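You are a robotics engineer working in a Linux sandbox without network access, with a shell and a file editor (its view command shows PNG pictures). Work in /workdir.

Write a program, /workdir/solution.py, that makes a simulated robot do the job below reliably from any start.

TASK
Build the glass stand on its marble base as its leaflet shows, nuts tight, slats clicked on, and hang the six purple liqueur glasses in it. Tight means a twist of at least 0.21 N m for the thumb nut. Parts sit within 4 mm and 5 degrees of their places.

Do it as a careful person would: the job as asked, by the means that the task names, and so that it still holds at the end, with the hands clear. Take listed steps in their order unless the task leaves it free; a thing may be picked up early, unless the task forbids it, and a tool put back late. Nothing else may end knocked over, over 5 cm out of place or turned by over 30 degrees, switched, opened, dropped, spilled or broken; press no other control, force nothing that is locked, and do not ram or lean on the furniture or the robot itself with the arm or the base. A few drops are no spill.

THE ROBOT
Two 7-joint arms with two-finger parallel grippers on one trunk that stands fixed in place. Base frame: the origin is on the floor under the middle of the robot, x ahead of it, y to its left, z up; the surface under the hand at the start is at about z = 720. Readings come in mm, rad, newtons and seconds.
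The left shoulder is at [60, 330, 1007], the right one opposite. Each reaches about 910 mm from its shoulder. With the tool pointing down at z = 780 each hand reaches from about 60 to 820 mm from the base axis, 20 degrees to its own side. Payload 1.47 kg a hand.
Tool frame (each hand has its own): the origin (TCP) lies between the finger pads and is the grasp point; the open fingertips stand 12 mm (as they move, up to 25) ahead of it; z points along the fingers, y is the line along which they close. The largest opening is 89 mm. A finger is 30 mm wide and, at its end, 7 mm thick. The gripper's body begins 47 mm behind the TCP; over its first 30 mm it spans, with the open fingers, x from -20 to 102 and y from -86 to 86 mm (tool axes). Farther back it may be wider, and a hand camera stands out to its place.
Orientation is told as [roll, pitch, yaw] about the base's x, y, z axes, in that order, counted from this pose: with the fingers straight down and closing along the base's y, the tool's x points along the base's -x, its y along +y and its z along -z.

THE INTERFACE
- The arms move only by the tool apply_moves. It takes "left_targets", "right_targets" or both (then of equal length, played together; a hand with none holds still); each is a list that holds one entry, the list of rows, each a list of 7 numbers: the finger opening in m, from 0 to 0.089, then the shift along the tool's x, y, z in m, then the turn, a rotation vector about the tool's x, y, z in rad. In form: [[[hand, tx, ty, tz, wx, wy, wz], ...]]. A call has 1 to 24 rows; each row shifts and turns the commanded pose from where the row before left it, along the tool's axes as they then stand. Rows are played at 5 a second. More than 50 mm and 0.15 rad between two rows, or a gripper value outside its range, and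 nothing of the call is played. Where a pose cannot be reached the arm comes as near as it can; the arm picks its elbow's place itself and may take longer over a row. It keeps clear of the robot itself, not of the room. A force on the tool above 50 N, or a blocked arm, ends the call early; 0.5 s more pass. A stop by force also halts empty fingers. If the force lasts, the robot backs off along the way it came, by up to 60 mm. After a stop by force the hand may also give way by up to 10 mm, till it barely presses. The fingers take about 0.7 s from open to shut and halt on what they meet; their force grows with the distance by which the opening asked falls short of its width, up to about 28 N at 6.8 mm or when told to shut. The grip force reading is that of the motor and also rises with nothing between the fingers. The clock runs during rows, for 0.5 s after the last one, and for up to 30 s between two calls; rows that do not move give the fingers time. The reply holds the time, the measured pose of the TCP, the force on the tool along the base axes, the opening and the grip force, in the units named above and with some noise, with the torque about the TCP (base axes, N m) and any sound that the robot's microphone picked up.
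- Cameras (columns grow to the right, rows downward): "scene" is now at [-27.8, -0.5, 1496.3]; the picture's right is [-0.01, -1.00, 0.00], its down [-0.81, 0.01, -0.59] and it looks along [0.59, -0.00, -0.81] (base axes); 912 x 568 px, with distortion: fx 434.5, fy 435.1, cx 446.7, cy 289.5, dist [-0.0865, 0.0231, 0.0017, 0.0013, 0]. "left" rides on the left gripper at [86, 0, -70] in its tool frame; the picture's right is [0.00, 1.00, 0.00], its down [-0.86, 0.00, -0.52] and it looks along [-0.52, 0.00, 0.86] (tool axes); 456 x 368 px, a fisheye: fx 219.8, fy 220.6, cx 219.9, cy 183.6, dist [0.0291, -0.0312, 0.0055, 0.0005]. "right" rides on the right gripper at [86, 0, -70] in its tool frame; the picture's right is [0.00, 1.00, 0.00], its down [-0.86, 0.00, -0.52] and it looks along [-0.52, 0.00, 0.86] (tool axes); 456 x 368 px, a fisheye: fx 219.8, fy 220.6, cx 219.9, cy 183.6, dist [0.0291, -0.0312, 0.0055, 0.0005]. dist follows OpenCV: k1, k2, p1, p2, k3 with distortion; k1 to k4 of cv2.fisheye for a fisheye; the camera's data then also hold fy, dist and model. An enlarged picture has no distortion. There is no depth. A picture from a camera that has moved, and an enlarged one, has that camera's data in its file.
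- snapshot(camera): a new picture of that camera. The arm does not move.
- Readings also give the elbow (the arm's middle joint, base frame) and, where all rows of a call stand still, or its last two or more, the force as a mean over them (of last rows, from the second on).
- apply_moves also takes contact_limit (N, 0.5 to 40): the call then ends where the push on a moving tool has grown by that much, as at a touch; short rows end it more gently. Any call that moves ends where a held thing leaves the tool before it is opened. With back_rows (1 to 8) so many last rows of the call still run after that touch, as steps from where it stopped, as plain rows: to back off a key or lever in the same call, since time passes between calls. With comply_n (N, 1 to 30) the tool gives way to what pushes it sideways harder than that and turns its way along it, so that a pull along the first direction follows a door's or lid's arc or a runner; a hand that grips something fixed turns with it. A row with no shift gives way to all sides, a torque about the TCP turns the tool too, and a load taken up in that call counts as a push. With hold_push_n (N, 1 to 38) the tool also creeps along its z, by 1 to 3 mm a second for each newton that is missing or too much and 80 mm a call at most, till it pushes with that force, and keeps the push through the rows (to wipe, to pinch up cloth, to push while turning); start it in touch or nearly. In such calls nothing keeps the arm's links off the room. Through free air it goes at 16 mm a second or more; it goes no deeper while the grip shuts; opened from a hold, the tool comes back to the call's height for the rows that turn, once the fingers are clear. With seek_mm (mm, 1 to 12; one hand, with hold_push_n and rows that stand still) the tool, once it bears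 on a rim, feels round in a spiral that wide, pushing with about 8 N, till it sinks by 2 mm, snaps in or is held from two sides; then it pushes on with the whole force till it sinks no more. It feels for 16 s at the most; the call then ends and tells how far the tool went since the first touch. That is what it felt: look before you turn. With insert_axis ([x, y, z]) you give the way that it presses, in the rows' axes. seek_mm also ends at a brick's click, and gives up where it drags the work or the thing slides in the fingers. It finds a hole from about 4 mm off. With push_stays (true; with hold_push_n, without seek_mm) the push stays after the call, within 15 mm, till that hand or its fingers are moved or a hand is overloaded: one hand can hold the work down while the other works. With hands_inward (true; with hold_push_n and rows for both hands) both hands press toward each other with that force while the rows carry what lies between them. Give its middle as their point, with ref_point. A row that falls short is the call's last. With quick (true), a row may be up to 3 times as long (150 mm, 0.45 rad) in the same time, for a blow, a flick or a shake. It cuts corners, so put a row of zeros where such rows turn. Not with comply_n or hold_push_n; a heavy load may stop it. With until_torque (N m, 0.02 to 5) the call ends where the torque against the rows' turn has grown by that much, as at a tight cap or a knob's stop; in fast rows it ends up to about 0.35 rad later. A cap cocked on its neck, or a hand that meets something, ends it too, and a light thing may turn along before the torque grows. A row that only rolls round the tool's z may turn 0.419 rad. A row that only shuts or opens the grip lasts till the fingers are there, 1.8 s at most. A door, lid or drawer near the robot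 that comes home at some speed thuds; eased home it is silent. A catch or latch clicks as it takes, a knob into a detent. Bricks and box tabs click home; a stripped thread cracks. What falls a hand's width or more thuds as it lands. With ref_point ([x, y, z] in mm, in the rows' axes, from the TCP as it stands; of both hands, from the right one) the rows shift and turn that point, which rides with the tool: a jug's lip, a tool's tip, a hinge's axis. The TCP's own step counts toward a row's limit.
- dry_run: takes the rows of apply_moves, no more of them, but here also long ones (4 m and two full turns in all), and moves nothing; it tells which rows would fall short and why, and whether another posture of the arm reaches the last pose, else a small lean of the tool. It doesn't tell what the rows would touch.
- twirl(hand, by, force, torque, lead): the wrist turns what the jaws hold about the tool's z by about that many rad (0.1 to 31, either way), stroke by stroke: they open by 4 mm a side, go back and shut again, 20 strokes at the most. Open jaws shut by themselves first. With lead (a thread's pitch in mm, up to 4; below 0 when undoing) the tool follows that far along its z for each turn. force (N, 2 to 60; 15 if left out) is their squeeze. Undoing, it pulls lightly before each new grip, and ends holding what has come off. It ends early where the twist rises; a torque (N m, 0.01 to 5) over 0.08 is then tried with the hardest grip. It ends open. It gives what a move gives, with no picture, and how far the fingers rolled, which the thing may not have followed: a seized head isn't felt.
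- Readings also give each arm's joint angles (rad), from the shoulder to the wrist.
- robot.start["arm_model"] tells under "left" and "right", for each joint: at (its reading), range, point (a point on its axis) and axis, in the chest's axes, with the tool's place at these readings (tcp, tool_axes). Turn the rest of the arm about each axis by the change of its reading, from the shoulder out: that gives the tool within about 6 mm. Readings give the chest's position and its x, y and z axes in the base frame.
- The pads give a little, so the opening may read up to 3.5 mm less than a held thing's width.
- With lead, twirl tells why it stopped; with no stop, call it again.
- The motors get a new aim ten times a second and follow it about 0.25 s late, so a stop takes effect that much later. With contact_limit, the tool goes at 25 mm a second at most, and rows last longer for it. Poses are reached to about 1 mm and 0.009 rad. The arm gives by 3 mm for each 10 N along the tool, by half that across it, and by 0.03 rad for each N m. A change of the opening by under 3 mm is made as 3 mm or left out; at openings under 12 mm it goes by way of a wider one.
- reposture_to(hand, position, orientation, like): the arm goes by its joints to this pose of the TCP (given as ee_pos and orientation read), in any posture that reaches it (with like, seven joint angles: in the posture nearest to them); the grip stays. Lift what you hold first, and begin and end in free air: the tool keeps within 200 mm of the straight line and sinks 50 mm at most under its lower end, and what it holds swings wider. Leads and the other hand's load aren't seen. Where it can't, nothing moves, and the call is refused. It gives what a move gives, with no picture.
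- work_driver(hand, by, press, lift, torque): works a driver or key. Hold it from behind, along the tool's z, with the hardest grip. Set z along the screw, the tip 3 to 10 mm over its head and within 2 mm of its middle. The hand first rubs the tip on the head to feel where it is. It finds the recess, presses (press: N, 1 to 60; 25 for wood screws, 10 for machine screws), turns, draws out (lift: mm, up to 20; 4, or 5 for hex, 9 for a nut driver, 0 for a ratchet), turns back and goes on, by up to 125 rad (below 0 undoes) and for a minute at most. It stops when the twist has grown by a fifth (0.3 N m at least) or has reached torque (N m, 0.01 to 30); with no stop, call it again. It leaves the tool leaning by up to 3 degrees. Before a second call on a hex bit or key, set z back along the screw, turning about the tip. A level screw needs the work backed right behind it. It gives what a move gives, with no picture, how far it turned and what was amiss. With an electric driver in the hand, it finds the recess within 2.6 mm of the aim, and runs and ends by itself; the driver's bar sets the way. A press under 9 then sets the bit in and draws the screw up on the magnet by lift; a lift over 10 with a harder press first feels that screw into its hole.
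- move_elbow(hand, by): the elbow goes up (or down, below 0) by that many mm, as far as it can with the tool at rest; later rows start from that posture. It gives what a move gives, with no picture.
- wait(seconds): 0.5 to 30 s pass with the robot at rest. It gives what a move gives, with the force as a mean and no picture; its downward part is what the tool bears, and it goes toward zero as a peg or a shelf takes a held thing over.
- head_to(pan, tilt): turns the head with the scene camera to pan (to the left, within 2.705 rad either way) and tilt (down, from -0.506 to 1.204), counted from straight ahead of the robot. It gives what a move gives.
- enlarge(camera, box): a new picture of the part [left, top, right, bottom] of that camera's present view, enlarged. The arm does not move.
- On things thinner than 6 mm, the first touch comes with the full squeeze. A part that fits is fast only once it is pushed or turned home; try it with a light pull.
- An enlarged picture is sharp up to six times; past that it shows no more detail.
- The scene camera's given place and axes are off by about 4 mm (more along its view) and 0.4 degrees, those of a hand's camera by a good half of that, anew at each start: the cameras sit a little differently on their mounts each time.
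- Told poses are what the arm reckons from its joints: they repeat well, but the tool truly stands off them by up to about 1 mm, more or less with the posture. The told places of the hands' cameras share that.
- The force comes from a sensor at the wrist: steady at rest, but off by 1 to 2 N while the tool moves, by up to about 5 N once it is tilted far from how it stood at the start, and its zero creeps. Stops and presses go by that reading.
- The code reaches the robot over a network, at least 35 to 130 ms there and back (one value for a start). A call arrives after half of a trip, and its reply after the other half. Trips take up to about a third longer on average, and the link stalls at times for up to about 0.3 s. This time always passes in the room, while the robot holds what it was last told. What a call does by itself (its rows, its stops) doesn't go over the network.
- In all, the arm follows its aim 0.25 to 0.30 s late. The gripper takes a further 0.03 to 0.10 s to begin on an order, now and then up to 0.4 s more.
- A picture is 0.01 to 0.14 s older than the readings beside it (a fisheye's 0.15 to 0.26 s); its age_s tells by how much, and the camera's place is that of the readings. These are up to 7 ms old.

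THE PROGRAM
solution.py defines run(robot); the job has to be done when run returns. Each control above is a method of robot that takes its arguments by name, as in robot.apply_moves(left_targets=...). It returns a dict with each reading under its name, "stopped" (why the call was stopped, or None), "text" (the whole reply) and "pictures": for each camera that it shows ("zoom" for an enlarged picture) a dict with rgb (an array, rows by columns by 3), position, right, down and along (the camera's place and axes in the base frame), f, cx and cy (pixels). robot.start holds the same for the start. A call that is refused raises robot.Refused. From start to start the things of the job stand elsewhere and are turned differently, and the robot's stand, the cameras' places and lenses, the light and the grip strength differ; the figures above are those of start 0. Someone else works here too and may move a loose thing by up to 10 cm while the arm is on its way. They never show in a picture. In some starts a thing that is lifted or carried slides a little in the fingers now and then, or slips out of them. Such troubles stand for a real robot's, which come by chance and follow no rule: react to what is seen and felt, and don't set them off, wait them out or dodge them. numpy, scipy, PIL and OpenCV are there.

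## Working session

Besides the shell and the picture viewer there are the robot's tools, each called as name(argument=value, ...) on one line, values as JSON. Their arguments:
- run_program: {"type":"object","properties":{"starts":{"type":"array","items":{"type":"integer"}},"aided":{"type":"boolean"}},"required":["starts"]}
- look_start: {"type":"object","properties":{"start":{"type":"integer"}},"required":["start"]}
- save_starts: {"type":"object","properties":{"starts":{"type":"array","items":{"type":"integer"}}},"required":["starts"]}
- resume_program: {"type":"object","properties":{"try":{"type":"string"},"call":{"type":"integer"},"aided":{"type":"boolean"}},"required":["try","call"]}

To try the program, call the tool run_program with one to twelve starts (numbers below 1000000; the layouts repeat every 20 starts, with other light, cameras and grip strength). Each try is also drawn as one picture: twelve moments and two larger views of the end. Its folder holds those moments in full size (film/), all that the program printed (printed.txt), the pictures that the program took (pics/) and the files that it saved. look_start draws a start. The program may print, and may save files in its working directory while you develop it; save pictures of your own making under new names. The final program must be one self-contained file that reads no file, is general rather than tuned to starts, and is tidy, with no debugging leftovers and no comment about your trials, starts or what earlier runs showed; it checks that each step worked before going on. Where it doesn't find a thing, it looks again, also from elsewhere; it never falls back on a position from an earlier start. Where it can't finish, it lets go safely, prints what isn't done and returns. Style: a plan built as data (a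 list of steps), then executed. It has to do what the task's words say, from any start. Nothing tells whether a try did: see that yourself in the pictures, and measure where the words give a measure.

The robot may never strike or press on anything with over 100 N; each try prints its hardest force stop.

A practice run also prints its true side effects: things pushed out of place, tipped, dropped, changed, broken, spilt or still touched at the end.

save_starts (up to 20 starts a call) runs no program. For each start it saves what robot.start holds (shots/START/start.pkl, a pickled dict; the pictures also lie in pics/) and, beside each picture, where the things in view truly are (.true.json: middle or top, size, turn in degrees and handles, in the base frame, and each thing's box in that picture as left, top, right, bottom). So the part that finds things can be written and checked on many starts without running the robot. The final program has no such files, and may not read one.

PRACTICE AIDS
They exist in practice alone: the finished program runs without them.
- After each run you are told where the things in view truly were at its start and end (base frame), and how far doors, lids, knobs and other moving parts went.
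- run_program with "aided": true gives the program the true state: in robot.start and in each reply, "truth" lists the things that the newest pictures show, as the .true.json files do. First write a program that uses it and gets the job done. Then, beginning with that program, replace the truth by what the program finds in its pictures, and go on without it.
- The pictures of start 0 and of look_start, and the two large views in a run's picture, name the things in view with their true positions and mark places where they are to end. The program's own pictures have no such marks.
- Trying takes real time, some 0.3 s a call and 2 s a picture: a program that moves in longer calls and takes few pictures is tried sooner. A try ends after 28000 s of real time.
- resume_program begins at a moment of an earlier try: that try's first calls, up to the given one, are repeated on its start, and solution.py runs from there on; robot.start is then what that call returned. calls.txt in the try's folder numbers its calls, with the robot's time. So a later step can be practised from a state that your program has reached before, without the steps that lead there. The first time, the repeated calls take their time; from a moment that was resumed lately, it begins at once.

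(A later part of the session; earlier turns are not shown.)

```bash
cd /workdir; cat src/d_bench.py; cat src/b_vision.py
```

```text
# ------------------------------------------------------------------------------------------ the bench

FOUNDATION = Part(BASE, frame())
CELL = 5.0
GRID = np.stack(np.meshgrid(np.arange(150, 1000, CELL), np.arange(-700, 700, CELL), TABLE, indexing="ij"), -1)[:, :, 0]
PLAY = 9.0             # the fingers open by this much more than a part is wide
LEAST_ROOM = 3.0       # between the hand and anything that it is not to touch
MOST_DOUBT = 2.0       # for a slanting hand, that something unknown is in its way
LEAFLET_SLOPE = 0.5    # the leaflets behind the work lean back by at least this much for each mm of height


def cells(points):
    index = np.round((np.asarray(points)[..., :2] - GRID[0, 0, :2]) / CELL).astype(int)
    return tuple(np.moveaxis(np.clip(index, 0, np.array(GRID.shape[:2]) - 1), -1, 0))


def footprint(points):
    """The cells of the table that lie under the points' convex hull."""
    hull = cv2.convexHull(np.transpose(cells(points))[:, ::-1].astype(np.int32))
    return cv2.fillConvexPoly(np.zeros(GRID.shape[:2], np.uint8), hull, 1) > 0


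def distance_to(mask):
    return ndimage.distance_transform_edt(~mask) * CELL


def around(position, radius, low=TABLE, high=TABLE):
    return at_heights(circle(2 * radius) + position[:2], low, high)


@dataclass(eq=False)
class Grasp:
    """One way to hold a part, with the room that it leaves and the loose part that is nearest to the hand."""
    arm: Arm
    part: Part
    tool: np.ndarray
    hold: np.ndarray       # the part's pose in the tool frame
    width: float
    play: float
    doubt: float
    room: float
    nearest: Part

    @property
    def cost(self):
        blocked = 0 if self.room >= LEAST_ROOM else 20 if self.nearest else 60
        tight = 3 * ramp(self.room, 15, LEAST_ROOM) + 0.3 * (PLAY - self.play)
        return blocked + tight + self.doubt + 4 * lean(self.tool) + strain(self.arm, self.tool)


def strain(arm, tool):
    """How ill a pose suits an arm: best is near by, with the camera on the robot's side."""
    return arm.stretch(tool) / 300 + 0.25 * abs(arm.wrist(tool) - 0.8)


def building_grip(kind):
    """The tool's pose in the frame of a part that it holds for building."""
    width, tips = kind.grips[0]
    return tips @ frame(z=fingertip(width)) @ DOWN


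def alike(part):
    """The poses in which the part would look just the same."""
    return [part.pose @ frame(yaw=yaw) for yaw in np.arange(0, 2 * np.pi - 0.01, part.kind.period)]


def same(part, other):
    """Whether two finds can only be one part."""
    return (part.kind.upright is other.kind.upright
            and (apart(part.pose, other.pose) < 22 or gap(part.cloud, other.solids()) < -3))


def number_of(kind, parts):
    return sum(part.kind is kind for part in parts)


def overlap(part, other):
    """The share of a part's footprint that lies within the other's."""
    return footprint(other.cloud)[footprint(part.cloud)].mean()


class Bench:
    """What is known of the table: the stand as far as it is built, the loose parts and where the top is bare."""

    def __init__(self):
        self.stand = None
        self.built = [FOUNDATION]
        self.loose, self.mistaken = [], []
        self.dropped = set()   # the kinds of which a part may have fallen over
        self.bumps = []        # tool poses on the way to which the hand touched something
        self.bare, self.depth = np.zeros(GRID.shape[:2], bool), 0.0

    def standing(self, but=()):
        return [part.within(self.stand) for part in self.built if part not in but]

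    def locate(self, view, guesses=(), rough=False):
        """Takes the stand's pose from the view, if it shows near one of the guesses or where it was."""
        shape, freedom = joined(self.built), (4, 4, 4 * rough, 0.005 * rough, 0.005 * rough, 0.03)
        result = climb(shape, [*guesses] + [self.stand] * (self.stand is not None), [view], freedom, 4)
        if result.quality < 0.5:
            return False
        before = 0.0 if self.stand is None else heading(self.stand)
        self.stand = frame(*result.pose[:2, 3], TABLE, before + wrap(heading(result.pose) - before, np.pi))
        return True

    def update(self, view, middle, radius):
        """Brings the loose parts and the bare top up to date with what the view shows."""
        view, slab = view.past(self.standing()), self.standing()[0]
        self.loose = [part for part in self.loose if not gone(view, part)]
        wanted = [kind for kind in KINDS if number_of(kind, self.built) < kind.count]
        astray = [kind for kind in KINDS + FALLEN if kind.upright in wanted and self.astray(kind.upright)]
        wanted += [kind for kind in astray if kind.righted]
        found = [part for kind in wanted for part in find(view, kind, middle, radius)]
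        ledges = [(kind, slab, SLAB_TOP) for kind in astray]
        ledges += [(kind, part, SLAT_PLATE) for kind, part in product(astray, self.loose)
                   if kind.upright is NUT and part.kind is SLAT]
        for kind, ledge, height in ledges:
            found += [part for part in find(view, kind, ledge.pose[:3, 3], ledge.kind.radius, TABLE + height)
                      if overlap(part, ledge) > 0.5]
        seen = distinct(filter(self.credible, found))
        self.loose = seen + [part for part in self.loose
                             if part.kind in wanted and not any(same(part, new) for new in seen)]
        upright = [slab] + [part for part in self.loose if not part.kind.righted]
        under = distance_to(np.any([footprint(part.cloud) for part in upright], axis=0)) < 15
        self.bare = ndimage.binary_closing(self.bare | under | view.bare_top(GRID, under), np.ones((3, 3)))
        self.depth = max(self.depth, slab.cloud[:, 0].max() + 10)

    def astray(self, kind):
        """Whether a part of this kind may lie anyhow: one was dropped, or is missed since something else was."""
        return kind in self.dropped or bool(self.dropped) and number_of(kind, self.built + self.loose) < kind.count

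    def reject(self, part):
        self.loose.remove(part)
        self.mistaken.append(part)

    def credible(self, part):
        """Whether a find can be a loose part. A fallen one lies clear of other things, most likely on bare table."""
        slab = self.standing()[0]
        if sum(other.kind is part.kind and apart(other.pose, part.pose) < 15 for other in self.mistaken) > 1:
            return False
        if not part.kind.righted:
            return gap(part.cloud, slab.solids()) > -2
        others = [slab] + [other for other in self.loose if other.kind.upright is not part.kind.upright]
        return (part.quality > part.kind.sure + 0.15 * ramp(distance_to(self.bare)[footprint(part.cloud)].mean(), 3, 15)
                and all(gap(part.cloud, other.solids()) > -7 for other in others if not other.kind.righted)
                and all(overlap(part, other) < 0.6 for other in others if other.kind.upright is BEAM))

    def room_meter(self, but=(), wary=True):
        """A function that tells how far the hand keeps from all else, and which loose part is nearest.

        The leaflets are known only by where the bare top ends; if wary, they are taken to be wider than that.
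        """
        parts = [(part, part.cloud, part.solids()) for part in self.standing() + self.loose if part not in but]
        backs = ndimage.grey_closing(np.where(self.bare, GRID[..., 0], self.depth).max(0), 15) + CELL
        backs = ndimage.minimum_filter(backs, 13) if wary else backs + 10

        def room(tool, opening):
            if any(distance(tool, bump) < 15 and angle_between(tool, bump) < 0.3 for bump in self.bumps):
                return 0.0, None
            boxes, corners = hand_boxes(opening), carry(tool, hand_corners(opening))
            may_skim = hand_corners(opening)[:, 2] > 0
            heights = corners[:, 2] - TABLE
            gaps = [((backs[cells(corners)[1]] + LEAFLET_SLOPE * heights - corners[:, 0]).min(), None),
                    ((heights * np.where(may_skim, 8, 1)).min(), None)]
            for part, cloud, solids in parts:
                if apart(part.pose, tool) < part.kind.radius + 160 + 250 * lean(tool):
                    local = carry(inverse(tool), cloud)[:, None]
                    outside = np.maximum(np.maximum(boxes[:, 0] - local, local - boxes[:, 1]), 0)
                    least = min(np.sqrt((outside ** 2).sum(2).min()), gap(corners, solids))
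                    gaps.append((least, part if part in self.loose else None))
            fixed = min(least for least, part in gaps if part is None)
            return (fixed, None) if fixed < LEAST_ROOM else min(gaps, key=lambda entry: entry[0])

        return room

    def doubt(self, tool, opening):
        """A cost for a hand that comes low over table that has not been seen bare."""
        corners = carry(tool, hand_corners(opening))
        before_the_edge = ~np.maximum.accumulate(self.bare) & self.bare.any(0)
        return (4 * ramp(corners[:, 2] - TABLE, 130, 15) * ~(self.bare | before_the_edge)[cells(corners)]).max()

    def grasps(self, part, arms, to_build, wary=True):
        """The ways in which these arms can take the part, best first: to build with it, or just to move it."""
        room, found = self.room_meter([part], wary), []
        grips = part.kind.grips if to_build else [*part.kind.grips, *part.kind.spare_grips]
        pitches = [0] if to_build else np.linspace(-0.6, 0.6, 9)
        for (width, tips), pitch, pose in product(grips, pitches, alike(part)):
            tip = pose @ tips @ frame(z=15 * abs(np.sin(pitch))) @ DOWN @ pitched(pitch)
            tool = tip @ frame(z=-fingertip(width))
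            able = [arm for arm in arms if arm.reaches(tool) and arm.reaches(shifted(tool, z=30))]
            for play in (PLAY, PLAY - 4) if able else ():
                doubt = self.doubt(tool, width + play) if part.kind.righted else 0.0
                space = (0.0, None) if to_build and doubt > MOST_DOUBT else room(tool, width + play)
                found += [Grasp(arm, part, tool, inverse(tool) @ pose, width, play, doubt, *space) for arm in able]
                if space[0] > 2 * LEAST_ROOM:
                    break
        if wary and not to_build and not any(grasp.room >= LEAST_ROOM or grasp.nearest for grasp in found):
            return self.grasps(part, arms, to_build, False)
        return sorted(found, key=lambda grasp: grasp.cost)

    def free_places(self, kind, near, keep_off):
        """Poses at which a part could be put down, out of the way of the work; roomy and near ones first."""
        lanes = carry(self.stand, at_heights(rectangle(190, 250), 0))
        taken = ~self.bare | keep_off | footprint(self.standing()[0].cloud) | footprint(lanes)
        for part in self.loose:
            taken |= footprint(part.cloud)
        space = distance_to(taken)
        spots = GRID[::2, ::2][space[::2, ::2] > 15]
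        spots = spots[np.argsort(np.linalg.norm(spots[:, :2] - near[:2], axis=1))]
        yaws = np.arange(0, kind.period, np.pi / 6) if kind.period > 2 else [0]
        for margin, position, yaw in product((30, 18, 8), spots, yaws):
            pose = frame(*position, yaw)
            if space[cells(position)] > margin + 10 and space[cells(carry(pose, kind.shape.cloud))].min() > margin:
                yield Part(kind, pose)


# --------------------------------------------------------------------------------------------- vision

def chroma(rgb):
    """Redness and yellowness of each pixel, whatever its brightness."""
    logs = np.log(cv2.GaussianBlur(rgb.astype(np.float32), (0, 0), 0.9) + 4)
    return np.stack([logs[..., 0] - logs[..., 1], logs[..., 1] - logs[..., 2]], -1)


def camera_pose(picture):
    left, _, right = np.linalg.svd(np.array([picture["right"], picture["down"], picture["along"]], float).T)
    return pose_of(left @ right, picture["position"])


class Camera:
    """One camera: its lens, the colour it gives the table, and the error of its told place."""

    def __init__(self, robot, name):
        self.robot, self.name, self.lens = robot, name, robot.start["pictures"][name]
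        self.correction = np.eye(4)
        self.size = np.array(self.lens["rgb"].shape[1::-1])
        table = at_heights(lattice(range(300, 700, 6), range(-400, 400, 6)), TABLE)
        u, v = np.clip(self.pixels(camera_pose(self.lens), table), 0, self.size - 1).astype(int).T
        colours = chroma(self.lens["rgb"])[v, u][self.lens["rgb"][v, u, 1] > 70]
        self.tint = np.array([0.09, 0.15])
        for radius in (0.12, 0.08, 0.05, 0.05):
            near = colours[np.linalg.norm(colours - self.tint, axis=1) < radius]
            self.tint = np.median(near, axis=0) if len(near) else self.tint

    def pixels(self, told, points):
        """About where the points lie in the camera's whole picture; good enough for aiming."""
        local = carry(inverse(told), points)
        radius = np.hypot(local[:, 0], local[:, 1]) + 1e-9
        angle = np.minimum(np.arctan2(radius, local[:, 2]), 1.4)
        spread = angle if self.lens["model"] == "fisheye" else np.tan(angle)
        return local[:, :2] * (spread / radius)[:, None] * self.lens["f"] + [self.lens["cx"], self.lens["cy"]]

    def enlarge(self, told, points, blockers=()):
        """An enlarged view that takes in the points, as far as the camera can."""
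        pixels = np.clip(self.pixels(told, points), 0, self.size)
        middle = (pixels.min(0) + pixels.max(0)) / 2
        half = np.clip(np.ptp(pixels, axis=0) * 0.54 + 6, 32, self.size / 2 - 2)
        middle = np.clip(middle, half + 1, self.size - half - 1)
        box = [float(value) for value in np.r_[middle - half, middle + half]]
        return View(self.robot.enlarge(camera=self.name, box=box)["pictures"]["zoom"], self, blockers)


class View:
    """An enlarged picture, with the solids known to block parts of it."""

    def __init__(self, picture, camera, blockers=()):
        self.rgb, self.camera, self.blockers = picture["rgb"], camera, list(blockers)
        self.told, self.focal = camera_pose(picture), picture["f"]
        self.centre = np.array([picture["cx"], picture["cy"]])
        self.size = np.array(self.rgb.shape[1::-1])
        self.lab = cv2.cvtColor(self.rgb.astype(np.float32) / 255, cv2.COLOR_RGB2Lab)

    @property
    def pose(self):
        return self.told @ self.camera.correction

    def past(self, parts, margin=1.0):
        """The same view, with these parts among what blocks it."""
        view = copy(self)
        view.blockers = self.blockers + [solid for part in parts for solid in part.solids(margin)]
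        return view

    def project(self, points):
        pose = self.pose
        local = (points - pose[:3, 3]) @ pose[:3, :3]
        return local[..., :2] / np.maximum(local[..., 2:], 1.0) * self.focal + self.centre

    def shows(self, points, border=4):
        pixels = self.project(points)
        inside = ((pixels > border) & (pixels < self.size - border)).all(-1)
        return inside & ~behind(points, self.pose[:3, 3], self.blockers)

    def scale(self, point):
        """Pixels to a millimetre at this point."""
        return self.focal / max(1.0, (point - self.pose[:3, 3]) @ self.pose[:3, 2])

    @cached_property
    def colours(self):
        """For each material, how much each pixel looks like it, from 0 to 1."""
        red, yellow = np.moveaxis(chroma(self.rgb) - self.camera.tint.astype(np.float32), -1, 0)
        hue, strength = np.degrees(np.arctan2(red, yellow)), np.hypot(red, yellow)
        light = cv2.GaussianBlur(self.lab[..., 0], (0, 0), 0.9)
        pale = (strength < 0.15) & (light > 30)
        shade = light / (np.median(light[pale]) if pale.mean() > 0.02 else 65.0)
        brightest = cv2.dilate(light, np.ones((25, 25), np.uint8))
        contrast = cv2.morphologyEx(light, cv2.MORPH_GRADIENT, np.ones((5, 5), np.uint8)) / (light + 20)
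        return {
            "brass": ramp(yellow, 0.12, 0.28) * ramp(hue, 27, 20) * ramp(hue, -30, -20),
            "beech": (ramp(red, 0.02, 0.06) * ramp(hue, 12, 20) * ramp(yellow, -0.12, -0.07)
                      * ramp(shade - 0.25 * ramp(hue, 48, 70), 0.55, 0.72)),
            "walnut": (ramp(red, 0.025, 0.07) * ramp(hue, 24, 34) * ramp(yellow, -0.2, -0.13)
                       * ramp(shade - 0.15 * ramp(hue, 55, 80), 0.95, 0.78)),
            "purple": ramp(yellow, -0.13, -0.23) * ramp(red, -0.02, 0.05) * ramp(hue, 115, 130),
            "marble": ramp(yellow, -0.04, -0.09) * ramp(strength, 0.3, 0.22) * ramp(shade, 0.5, 0.7),
            "table": ((strength < 0.11) & (shade > 0.35) | (light > 93)) & (contrast < 0.06),
            "dark": ramp(light / (brightest + 1), 0.7, 0.45)}

    def colour_at(self, colour, points):
        """The likeness to that material at points given as a 2D array of places; NaN outside the picture."""
        pixels = self.project(points).astype(np.float32)
        return cv2.remap(self.colours[colour].astype(np.float32), pixels[..., 0], pixels[..., 1],
                         cv2.INTER_LINEAR, borderMode=cv2.BORDER_CONSTANT, borderValue=np.nan)

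    def bare_top(self, points, seeds):
        """Which of the points show plain table that stretches, with no edge between, to some of the seeds."""
        regions = ndimage.label(ndimage.binary_opening(self.colours["table"], iterations=2))[0]
        u, v = np.moveaxis(np.round(self.project(points)).clip(-1, self.size).astype(int) + 1, -1, 0)
        regions, eye = np.pad(regions, 1)[v, u], self.pose[:3, 3]
        regions[np.linalg.norm(points - eye, axis=-1) > 2.2 * (eye[2] - TABLE)] = 0
        regions[regions > 0] *= ~behind(points[regions > 0], eye, self.blockers)
        return (regions > 0) & (np.bincount(regions[seeds], minlength=regions.max() + 1) > 10)[regions]


def spot(view, kind, middle, radius, floor=TABLE, cell=2.5):
    """Poses within `radius` of `middle` at which the colours suit an upright part, best first."""
    pad = int(max(np.linalg.norm(points[:, :2], axis=1).max() for _, _, points in kind.probes) / cell) + 2
    half = int(radius / cell)
    steps = np.arange(-half - pad, half + pad + 1) * cell
    xs, ys = np.meshgrid(middle[0] + steps, middle[1] + steps, indexing="ij")
    layers = {(colour, z): np.nan_to_num(view.colour_at(colour, np.stack([xs, ys, 0 * xs + floor + z], -1)), nan=0.45)
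              for colour, _, points in kind.probes for z in set(points[:, 2])}
    span = 2 * half + 1
    best, best_yaw = np.full((span, span), -1.0), np.zeros((span, span))
    for yaw in np.arange(kind.yaws) * kind.period / kind.yaws:
        score = np.zeros((span, span), np.float32)
        for colour, weight, points in kind.probes:
            cells = np.round(carry(frame(yaw=yaw), points)[:, :2] / cell).astype(int) + pad
            for (i, j), z in zip(cells, points[:, 2]):
                score += layers[colour, z][i:i + span, j:j + span] * (weight / len(points))
        best_yaw[score > best] = yaw
        best = np.maximum(best, score)
    best = cv2.GaussianBlur(best, (0, 0), 0.7) / sum(weight for _, weight, _ in kind.probes if weight > 0)
    peaks = np.argwhere((best == ndimage.maximum_filter(best, 7)) & (best > 0.45))
    poses = (frame(xs[i + pad, j + pad], ys[i + pad, j + pad], floor, best_yaw[i, j])
             for i, j in sorted(peaks, key=lambda peak: -best[tuple(peak)])[:60])
    return list(islice((pose for pose in poses if in_sight(view, kind, pose)), 2 * kind.count + 3))


def in_sight(view, kind, pose):
    points = np.vstack([points for _, weight, points in kind.probes if weight > 0])
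    return view.shows(carry(pose, points)).mean() > 0.8


def match_edges(view, shape, pose, reach):
    """For the shape's visible edge points: the point, the normal in the picture, the edge found, its strength."""
    local_eye = carry(inverse(pose), view.pose[:3, 3])
    facing = np.einsum("ijk,ik->ij", shape.faces, local_eye - shape.points) > 0
    chosen = np.flatnonzero(np.where(shape.soft, facing[:, 0] ^ facing[:, 1], facing.any(1)))
    chosen = chosen[view.shows(carry(pose, shape.points[chosen]), 6)]
    chosen = chosen[::1 + len(chosen) // 700]
    chosen = chosen[~behind(shape.points[chosen], local_eye, shape.solids_at(np.eye(4), -0.7))]
    points = shape.points[chosen]
    pixels = view.project(carry(pose, points))
    along = view.project(carry(pose, points + shape.tangents[chosen])) - pixels
    length = np.linalg.norm(along, axis=1)
    keep = length > 0.3 * view.scale(carry(pose, shape.middle))
    points, pixels, along = points[keep], pixels[keep], along[keep] / length[keep, None]
    normals = along[:, ::-1] * [1, -1]
    if not len(points):
        return points, normals, pixels, np.zeros(0)
    offsets = np.arange(-int(reach) - 3.0, int(reach) + 4.0)
    profile = 0
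    for side in (-2.0, 0.0, 2.0):
        grid = (pixels[:, None] + normals[:, None] * offsets[:, None] + side * along[:, None]).astype(np.float32)
        profile = profile + cv2.remap(view.lab, grid[..., 0], grid[..., 1], cv2.INTER_LINEAR,
                                      borderMode=cv2.BORDER_REPLICATE) / 3
    slope = np.sqrt((ndimage.gaussian_filter1d(profile, 1.0, axis=1, order=1) ** 2 * [1, 3, 3]).sum(2))
    peak = (slope >= np.roll(slope, 1, 1)) & (slope >= np.roll(slope, -1, 1)) & (np.abs(offsets) <= reach)
    merit = np.sqrt(slope) * peak * np.exp(-0.5 * (offsets / reach) ** 2)
    rows, best = np.arange(len(points)), np.clip(merit.argmax(1), 1, len(offsets) - 2)
    before, at, after = slope[rows, best - 1], slope[rows, best], slope[rows, best + 1]
    offset = offsets[best] + np.clip(0.5 * (before - after) / np.minimum(before - 2 * at + after, -1e-6), -0.5, 0.5)
    return points, normals, pixels + normals * offset[:, None], ramp(at, 0.4, 1.6) * (merit.max(1) > 0)


@dataclass
class Fit:
    pose: np.ndarray
    quality: float       # the share of the visible edge points that lie on an edge of the picture


def fit(shape, pose, views, freedom, search=3.0, axes=np.eye(3), pivot=None):
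    """Moves the shape till its edges lie on those in the views.

    `freedom` is the spread expected of its shift and of its turn about `pivot`, along `axes`; `search` is how far,
    in mm, edges are first looked for.
    """
    modes, pivot = np.diag(freedom)[np.flatnonzero(freedom)], shape.middle if pivot is None else pivot
    scales = [view.scale(carry(pose, shape.middle)) for view in views]

    def moved(values):
        step = values @ modes
        return nudged(pose, np.r_[axes @ step[:3], axes @ step[3:]], pivot)

    def misses(at, matches):
        return np.concatenate([((view.project(carry(at, points)) - found) * normals).sum(1)
                               for view, (points, normals, found, _) in zip(views, matches)])

    values, units = np.zeros(len(modes)), np.eye(len(modes))
    for share in (1.0, 0.7, 0.45, 0.25, 0.12, 0.0):
        now, reaches = moved(values), [max(2.0, 0.4 * scale, share * search * scale) for scale in scales]
        matches = [match_edges(view, shape, now, reach) for view, reach in zip(views, reaches)]
        strength = np.concatenate([match[3] for match in matches])
        counts = np.array([len(match[3]) for match in matches])
        reach, say = np.repeat(reaches, counts), np.repeat(np.minimum(1, 150 / (counts + 1)), counts)
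        if len(strength) < 12:
            return Fit(pose, 0.0)
        miss = misses(now, matches)
        slopes = np.array([misses(moved(values + 0.01 * unit), matches) - miss for unit in units]).T / 0.01
        step = np.zeros(len(modes))
        for _ in range(4):
            weight = say * strength / (1 + ((miss + slopes @ step) / (0.4 * reach)) ** 2) / (1.0 + reach) ** 2
            step = np.linalg.solve(slopes.T @ (slopes * weight[:, None]) + units, -slopes.T @ (weight * miss) - values)
        values = values + step
    quality = (strength * ramp(np.abs(miss + slopes @ step), 0.75 * reach, 0.4 * reach)).mean()
    return Fit(moved(values), float(quality))


def best_fit(shape, guesses, *how):
    return max((fit(shape, guess, *how) for guess in guesses), key=lambda result: result.quality, default=Fit(None, 0))


def along_and_across(pose):
    """Poses beside this one, also turned a little or end for end."""
    hops = [frame(*way * length) for way, length in product(circle(2, corners=4), (4, 8, 14, 22))]
    return [pose @ hop for hop in hops + [frame(yaw=-0.06), frame(yaw=0.06), frame(-14, yaw=np.pi)]]


def climb(shape, guesses, *how, beside=along_and_across):
    """The best fit, tried again from places beside it for as long as that improves it."""
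    best = best_fit(shape, guesses, *how)
    while 0 < best.quality < 0.9:
        again = best_fit(shape, beside(best.pose), *how)
        if again.quality < best.quality + 0.02:
            break
        best = again
    return best


def likeness(view, kind, pose):
    """How well the colours in the view suit the part at this pose, from 0 to 1."""
    score = total = 0.0
    for colour, weight, points in kind.probes:
        points = carry(pose, points)
        points = points[view.shows(points, 1)]
        if len(points):
            score += weight * view.colour_at(colour, points[None]).mean()
            total += max(weight, 0)
    return max(0.0, score / total) if total else 0.0


def find(view, kind, middle, radius, floor=TABLE):
    """The upright parts of this kind that the view shows near `middle`."""
    found = [refine(view, kind, guess) for guess in spot(view, kind, middle, radius, floor)]
    return distinct([part for part in found if part.quality > kind.sure])


def outline(view, kind, guess):
    """The fit of an upright part's edges near the guess."""
    search = climb if kind is BEAM or kind.righted and kind.upright is not NUT else best_fit
    result = search(kind.shape, variants(kind, guess), [view], upright(kind, 4), 4)
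    result = best_fit(kind.shape, variants(kind, result.pose, 0.25), [view], upright(kind, 2), 2)
    loosely = fit(kind.shape, result.pose, [view], np.add(upright(kind, 1), (0, 0, 1, 0.004, 0.004, 0)), 1)
    return Fit(result.pose, max(result.quality, loosely.quality))


def refine(view, kind, guess):
    """The part as the view shows it near the guess, with a score for its edges and its colours."""
    result = outline(view, kind, guess)
    return Part(kind, result.pose, result.quality * np.sqrt(likeness(view, kind, result.pose)))


def gone(view, part):
    """Whether the view shows the part's place with neither its colours nor its edges there."""
    return (in_sight(view, part.kind, part.pose) and likeness(view, part.kind, part.pose) < 0.25
            and outline(view, part.kind, part.pose).quality < 0.6)


def distinct(parts):
    """The parts, surest first, without those that would take up the same room as a surer one."""
    kept = []
    for part in sorted(parts, key=lambda part: -part.quality):
        if all(gap(part.cloud, other.solids()) > 0.5 for other in kept):
            kept.append(part)
    return kept


def variants(kind, pose, share=1.0):
    """The pose at the turns that the part's colours do not tell apart, or at a share of these turns."""
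    poses = [pose @ frame(yaw=share * yaw) @ pitched(share * pitch) for yaw, pitch in kind.doubts]
    return [shifted(new, z=Part(kind, pose).lowest - Part(kind, new).lowest) for new in poses]


def upright(kind, shift):
    """The freedom of a part that stands on something level."""
    return (shift, shift, 0, 0, 0, 0 if kind is GLASS else 0.15)
```

```bash
cd /workdir; sed -n 1,360p src/e_job.py
```

```text
# -------------------------------------------------------------------------------------------- the job

CRUISE = 905.0         # the hand and its load travel above this height
ATTEMPTS = 5
TWIST_AIM, TWIST_LEAST = 0.32, 0.26      # N m on a nut; the lesser will do where the fingers slip round it
HEAVIEST = 1.3         # N; no single part weighs as much
FIRM_HOLD = (0.5, 0.5, 0.5, 0.005, 0.005, 0.005)
SLIDING_HOLD = (0.6, 0.3, 3.0, 0.005, 0.05, 0.005)


@dataclass(eq=False)
class Step:
    """One step of the plan. Offsets are from the part's place, in the stand's axes."""
    name: str
    action: object
    part: Part = None        # in its place in the stand's frame
    guides: tuple = ()       # the built parts by which that place is measured; a second group refines it
    hover: tuple = ()        # the offset at which the part waits while the place is measured
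    way: tuple = ()          # the offsets by which it then goes in, before it is lowered
    touch: float = 0.0       # how far above its place it comes to bear
    pushes: tuple = ()       # the forces, in N, with which it is pressed home, in turn till it clicks
    glances: tuple = ()      # further places to measure from, as offsets of the hand along its own axes
    play: float = PLAY       # how far the fingers open to let go


class Job:
    """Carries out the steps with one arm at a time, while the other one rests."""

    def __init__(self, robot):
        self.robot, self.bench = robot, Bench()
        self.arms = [Arm(robot, "left"), Arm(robot, "right")]
        self.arm, self.scene = self.arms[0], Camera(robot, "scene")
        self.held, self.held_width = None, 0.0
        self.tare = 0.0        # what the wrist felt before the held part was picked up
        self.chances = 0       # how often the held part may yet be tried in its place

    def perform(self, step):
        for attempt in range(ATTEMPTS):
            try:
                if attempt:
                    self.survey()
                return step.action(self, step)
            except (Trouble, self.robot.Refused) as trouble:
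                print(f"Trying to {step.name}: {trouble}.")
        raise Trouble(f"could not {step.name}")

    # Moving

    def load(self, tool=None):
        """What is in the fingers, with the tool at this pose or where it is."""
        return [self.held.within(self.arm.pose if tool is None else tool)] if self.held else []

    def check_grip(self):
        if self.held and abs(self.arm.width - self.held_width) > 4:
            kind, self.held = self.held.kind, None
            self.bench.dropped.add(kind.upright)
            self.arm.grip(self.held_width + PLAY)
            raise Trouble(f"the {kind.name} slipped out of the fingers")

    def move(self, goal, step=45.0, **options):
        """True if the hand got there, False if it was stopped."""
        arrived = self.arm.go(goal, step, **options)
        self.check_grip()
        return arrived

    def feel_to(self, goal, limit=5.0):
        """Goes slowly where nothing should be in the way."""
        if not self.move(goal, 15, contact_limit=limit) or distance(self.arm.pose, goal) > 15:
            self.bench.bumps.append(goal)
            raise Trouble("something is in the way")

    def aloft(self, tool, floor=CRUISE):
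        """The pose, raised till the hand and its load are above the floor, and leaning as the reach demands."""
        for _ in range(4):
            clouds = [carry(tool, hand_corners(36))] + [part.cloud for part in self.load(tool)]
            lowest = min(points[:, 2].min() for points in clouds)
            tool = self.arm.leaned(shifted(tool, z=max(0.0, floor - lowest)))
        return tool

    def rise(self):
        goal = self.aloft(self.arm.pose)
        if goal[2, 3] > self.arm.pose[2, 3] + 4 and not self.move(goal, 20):
            raise Trouble("the hand caught on something as it rose")

    def fly(self, goal):
        """Takes the hand up and over the goal."""
        self.rise()
        goal = self.aloft(goal)
        self.move(goal)
        if abs(self.arm.joints[2]) > 1.2:
            self.unwind(goal)
        for _ in range(2):
            if distance(self.arm.pose, goal) > 5:
                self.move(goal)
        if distance(self.arm.pose, goal) > 15:
            raise Trouble("the arm did not get there")

    def fly_over(self, position, wrist=0.7):
        self.fly(tool_at(position, self.arm.azimuth(position) + wrist * self.arm.side))

    def unwind(self, goal):
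        """Winds a turned shoulder back; that takes least room where the upper arm stands about upright."""
        way = goal[:2, 3] - self.arm.shoulder[:2]
        length = np.linalg.norm(way)
        self.move(self.aloft(shifted(goal, *way * (np.clip(length, 400, 520) / length - 1)), CRUISE + 90))
        try:
            self.arm.unwind()
        except self.robot.Refused:
            print("The arm keeps its posture.")

    def park(self):
        if apart(self.arm.pose, self.arm.rest) > 20:
            self.fly(self.arm.rest)

    def use(self, arm):
        if arm is not self.arm:
            self.park()
            self.arm = arm

    # Looking

    def scene_view(self, xs, ys):
        return self.scene.enlarge(camera_pose(self.scene.lens), at_heights(lattice(xs, ys), TABLE, TABLE + 110))

    def survey(self):
        """Finds the stand and the loose parts anew with the scene camera, then the stand from close by."""
        self.park()
        bench, whole = self.bench, self.scene_view((250, 850), (-380, 480))
        seen = bench.locate(whole, spot(whole, BASE, (520, 50), 280)[:3], True)
        rough = frame(500, 30, TABLE) if bench.stand is None else bench.stand
        views = [whole] + [self.scene_view(rough[0, 3] + np.array((-260, 300)), rough[1, 3] + np.array(ys))
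                           for ys in ((-440, 0), (0, 400))]
        self.fly_over(carry(rough, (-POST_X / 2, 0, 220 if seen else 330)))
        view = self.arm.look(around(rough[:3, 3], 190 if seen else 320)).past(self.load())
        if not bench.locate(view, spot(view, BASE, rough[:3, 3], 60 if seen else 200)[:3], True):
            raise Trouble("the marble base is not to be seen")
        if seen:
            self.scene.correction = inverse(whole.told) @ bench.stand @ inverse(rough) @ whole.pose
        for view in views:
            bench.update(view, bench.stand[:3, 3], 440)

    def look_round(self, position, radius=150.0):
        view = self.arm.look(around(position, radius, TABLE, TABLE + 60))
        self.bench.update(view.past(self.load()), position, radius)

    def search(self, kind):
        """Looks over the whole bench with the hand cameras till a loose part of this kind turns up."""
        x, y = self.bench.stand[:2, 3]
        self.bench.dropped.add(kind)
        for side, ahead in product((190, -230, 0, 340, -380), (-140, 120)):
            position = np.array([max(x + ahead, 280), y + side, TABLE + 290])
            self.use(self.arms[int(position[1] < 0)])
            self.arm.grip(89)
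            self.fly_over(position)
            self.look_round(position, 190)
            if any(part.kind.upright is kind for part in self.bench.loose):
                return
        self.bench.mistaken.clear()
        raise Trouble(f"no loose {kind.name} is to be seen")

    def check_hold(self, view):
        """Measures how the part sits in the fingers, also after it has slid."""
        self.check_grip()
        (part,), tool, view = self.load(), self.arm.pose, view.past(self.bench.standing())
        shape, axes, pads = part.kind.shape, tool[:3, :3], carry(inverse(self.held.pose), (0, 0, 15))
        sliding = np.add(SLIDING_HOLD, (0, 0, 0, 0.035 * (part.kind is GLASS), 0, 0))

        def slides(pose, steps=np.r_[np.diag(sliding)[2:5], -np.diag(sliding)[2:5]]):
            return [nudged(pose, np.r_[axes @ step[:3], axes @ step[3:]], pads) for step in steps]

        best = firm = fit(shape, part.pose, [view], FIRM_HOLD, 2, axes, pads)
        guesses = [part.pose]
        if firm.quality < max(0.75, 0.92 * self.held.quality):
            steps = product([0], [0], (0, 4, 8, 12), [0], np.linspace(-0.2, 0.2, 9), [0])
            guesses = slides(part.pose, np.array(list(steps)))
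        slid = climb(shape, guesses, [view], sliding, 3, axes, pads, beside=slides)
        if slid.quality > firm.quality + 0.05:
            best = slid
        if best.quality < 0.8 * part.kind.sure:
            raise Trouble(f"the {part.kind.name} does not sit in the fingers as it should")
        self.held = Part(part.kind, inverse(tool) @ best.pose, best.quality)

    def measure(self, part):
        """Where a part is that should be in its place."""
        kind, placed = part.kind, part.within(self.bench.stand)
        view = self.arm.look(placed.cloud).past(self.bench.standing([part]), 0)
        guesses = variants(NUT, placed.pose) if kind is NUT else [placed.pose]
        return best_fit(kind.shape, guesses, [view], (2, 2, 1.5, 0.02, 0.02, 0.1 * (kind is not GLASS)), 4)

    def lodged(self, part):
        """Looks from two sides for a dropped part that lies in or on this one's place, straight or askew."""
        kind, place, views = part.kind, self.bench.stand @ part.pose, []
        above = carry(place, (0, 0, kind.height + 70))
        self.use(min(self.arms, key=lambda arm: arm.stretch(tool_at(above, 0))))
        for wrist in (0.5, 2.0):
            self.fly_over(above, wrist)
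            self.arm.grip(89)
            view = self.arm.look(around(above, kind.radius + 25, place[2, 3], above[2] - 50))
            views.append(view.past(self.bench.standing(), 0))
        tilts = [(0, 0), *circle(0.3, corners=4), *circle(0.7, corners=8)]
        guesses = [nudged(place, np.r_[0, 0, lift, tilt, 0]) for lift, tilt in product(range(0, 22, 5), tilts)]
        seen = best_fit(kind.shape, guesses, views, (4, 4, 3, 0.1, 0.1, 0.2), 5)
        seen = fit(kind.shape, seen.pose, views, (2, 2, 2, 0.05, 0.05, 0.2), 2)
        quality = np.mean([fit(kind.shape, seen.pose, [view], (1, 1, 1, 0.01, 0.01, 0.1), 2).quality for view in views])
        return Part(kind, seen.pose, quality) if quality > 0.65 else None


    # Picking up and putting down

    def take(self, part, arms, to_build):
        """Picks the part up, or else changes what is known or what is in the way. True if it is held now."""
        grasps = self.bench.grasps(part, arms, to_build)
        if grasps:
            self.use(grasps[0].arm)
            self.fly(tool_at(grasps[0].tool[:3, 3], heading(grasps[0].tool)))
            self.look_round(part.pose[:3, 3])
            if part.kind.upright in self.bench.dropped:
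                self.look_round(part.pose[:3, 3], part.kind.radius + 25)
            again = [new for new in self.bench.loose if new.kind is part.kind and same(new, part)]
            if not again:
                return False
            part = again[0]
            grasps = self.bench.grasps(part, [self.arm], to_build)
        if grasps and grasps[0].room >= LEAST_ROOM:
            return self.grasp(grasps[0]) and self.lift(30)
        if grasps and grasps[0].nearest:
            self.set_aside(grasps[0].nearest, distance_to(footprint(part.cloud)) < 110)
        elif to_build:
            self.set_aside(part, distance_to(footprint(part.cloud)) < 40, arms)
        elif part.kind.righted:
            self.bench.reject(part)
        else:
            raise Trouble(f"the {part.kind.name} lies where no hand can take it")
        return False

    def grasp(self, grasp):
        """Looks at the part from close by and shuts the fingers on it. False if it is not there after all."""
        arm, part, kind, hold = grasp.arm, grasp.part, grasp.part.kind, grasp.hold
        back = frame(z=carry(hold, kind.shape.cloud)[:, 2].min() - fingertip(grasp.width) - 15)
        self.use(arm)
        self.fly(grasp.tool @ back)
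        arm.grip(grasp.width + grasp.play)
        self.feel_to(arm.leaned(grasp.tool @ back))
        view = arm.look(part.cloud).past(self.bench.standing() + [new for new in self.bench.loose if new is not part])
        seen, self.tare = outline(view, kind, part.pose), arm.force[2]
        if seen.quality < (0.92 if kind.righted else 0.7) * kind.sure or apart(seen.pose, part.pose) > 8:
            self.bench.reject(part)
            self.rise()
            self.look_round(part.pose[:3, 3])
            return False
        self.bench.loose.remove(part)
        room = self.bench.room_meter()
        tool = min((pose @ inverse(hold) for pose in alike(Part(kind, seen.pose))),
                   key=lambda tool: angle_between(tool, grasp.tool) + ramp(room(tool, arm.opening)[0], 6, 0))
        arm.settle(arm.leaned(tool @ back), 0.8)
        self.feel_to(tool)
        arm.settle(tool, 0.6)
        arm.grip(grasp.width - PLAY)
        self.held, self.held_width = Part(kind, inverse(arm.pose) @ tool @ hold), grasp.width
        self.chances, arm.clicked = 0, False
        self.check_grip()
        return True

    def lift(self, height):
        """Raises the held part. If more comes along than that part, sets it back, lets go and returns False."""
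        arm, start = self.arm, self.arm.pose
        self.move(shifted(start, z=height), 10)
        view = arm.look(self.load()[0].cloud)
        if self.tare - arm.force[2] > HEAVIEST:
            self.move(start, 5, contact_limit=6)
            self.release()
            return False
        self.check_hold(view)
        return True

    def release(self, play=PLAY):
        self.held = None
        self.arm.grip(self.held_width + play)

    def set_aside(self, part, keep_off, arms=()):
        """Moves a loose part to a free place; with `arms`, to one where one of these can take it for building."""
        if self.take(part, self.arms, False):
            self.put_down(keep_off, arms)

    def put_down(self, keep_off=False, arms=()):
        arm, kind = self.arm, self.held.kind
        for _ in range(3):
            part, tool = self.free_place(keep_off, arms or [arm])
            self.fly(tool)
            self.look_round(part.pose[:3, 3])
            if all(gap(part.cloud, other.solids()) > 5 for other in self.bench.loose):
                break
        else:
            raise Trouble(f"there is no free place for the {kind.name}")
        margin = 30
        try:
            self.check_hold(arm.look(self.load()[0].cloud))
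            margin = 10
        except Trouble:
            if not self.held:
                raise
        tool = part.pose @ inverse(self.held.pose)
        self.feel_to(shifted(tool, z=margin))
        if self.move(shifted(tool, z=-12), 2, contact_limit=2.5):
            raise Trouble(f"the {kind.name} found nothing to stand on")
        self.release()
        self.bench.loose.append(part)
        self.move(arm.leaned(arm.pose @ frame(z=-45)), 10)

    def free_place(self, keep_off, arms):
        """A free place for the held part and the tool's pose there."""
        bench, kind, opening, room = self.bench, self.held.kind, self.held_width + PLAY, self.bench.room_meter()
        for part in bench.free_places(kind, self.arm.pose[:3, 3], keep_off):
            if all(arm.stretch(part.pose @ building_grip(kind)) > REACH - 40 for arm in arms):
                continue
            tools = [pose @ inverse(self.held.pose) for pose in alike(part)]
            for tool in sorted(filter(self.arm.reaches, tools), key=lambda tool: strain(self.arm, tool)):
                if lean(tool) > 0.4 and bench.doubt(tool, opening) > MOST_DOUBT:
                    continue
                if room(shifted(tool, z=8), opening)[0] > 12:
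                    if not kind.righted or any(grasp.room > 8 for grasp in bench.grasps(part, arms, True)):
                        return Part(kind, tool @ self.held.pose), tool
        raise Trouble(f"there is no free place for the {kind.name}")

    # The steps

    def calibrate(self, step):
        for arm in self.arms:
            arm.calibrate()

    def prepare(self, step):
        for self.arm in self.arms:
            self.park()
        self.survey()

    def builders(self, step, stand):
        """The arms that reach the step's place, and the way to it, with the stand at this pose."""
        tools = [stand @ shifted(step.part.pose, *offset) @ building_grip(step.part.kind)
                 for offset in (step.hover, *step.way)]
        return [arm for arm in self.arms if max(map(arm.stretch, tools)) < REACH]

    def bring_near(self, step):
        """If the arm on a part's side cannot reach that part's place, pulls the base nearer by its socket."""
        bench = self.bench
        sides = {kind: self.arms[int(sum(part.pose[1, 3] - bench.stand[1, 3] for part in bench.loose
                                         if part.kind is kind) < 0)] for kind in KINDS}

        def handy(stand):
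            return all(sides[step.part.kind] in self.builders(step, stand) for step in PLAN if step.way)

        for _ in range(8 if len(bench.built) < 3 else 0):
            if handy(bench.stand):
                return
            slab, edge, options = bench.standing()[0].cloud, distance_to(~ndimage.binary_fill_holes(bench.bare)), []
            for length, angle in product(range(10, 170, 5), np.linspace(-0.5, 0.5, 9)):
                way = (bench.stand @ frame(yaw=angle))[:3, 0] * -1
                shift = way * (length + 10)
                if handy(shifted(bench.stand, *(way * length))) and edge[cells(slab + shift)].min() > 5:
                    swept = distance_to(footprint(np.r_[slab, slab + shift]))
```

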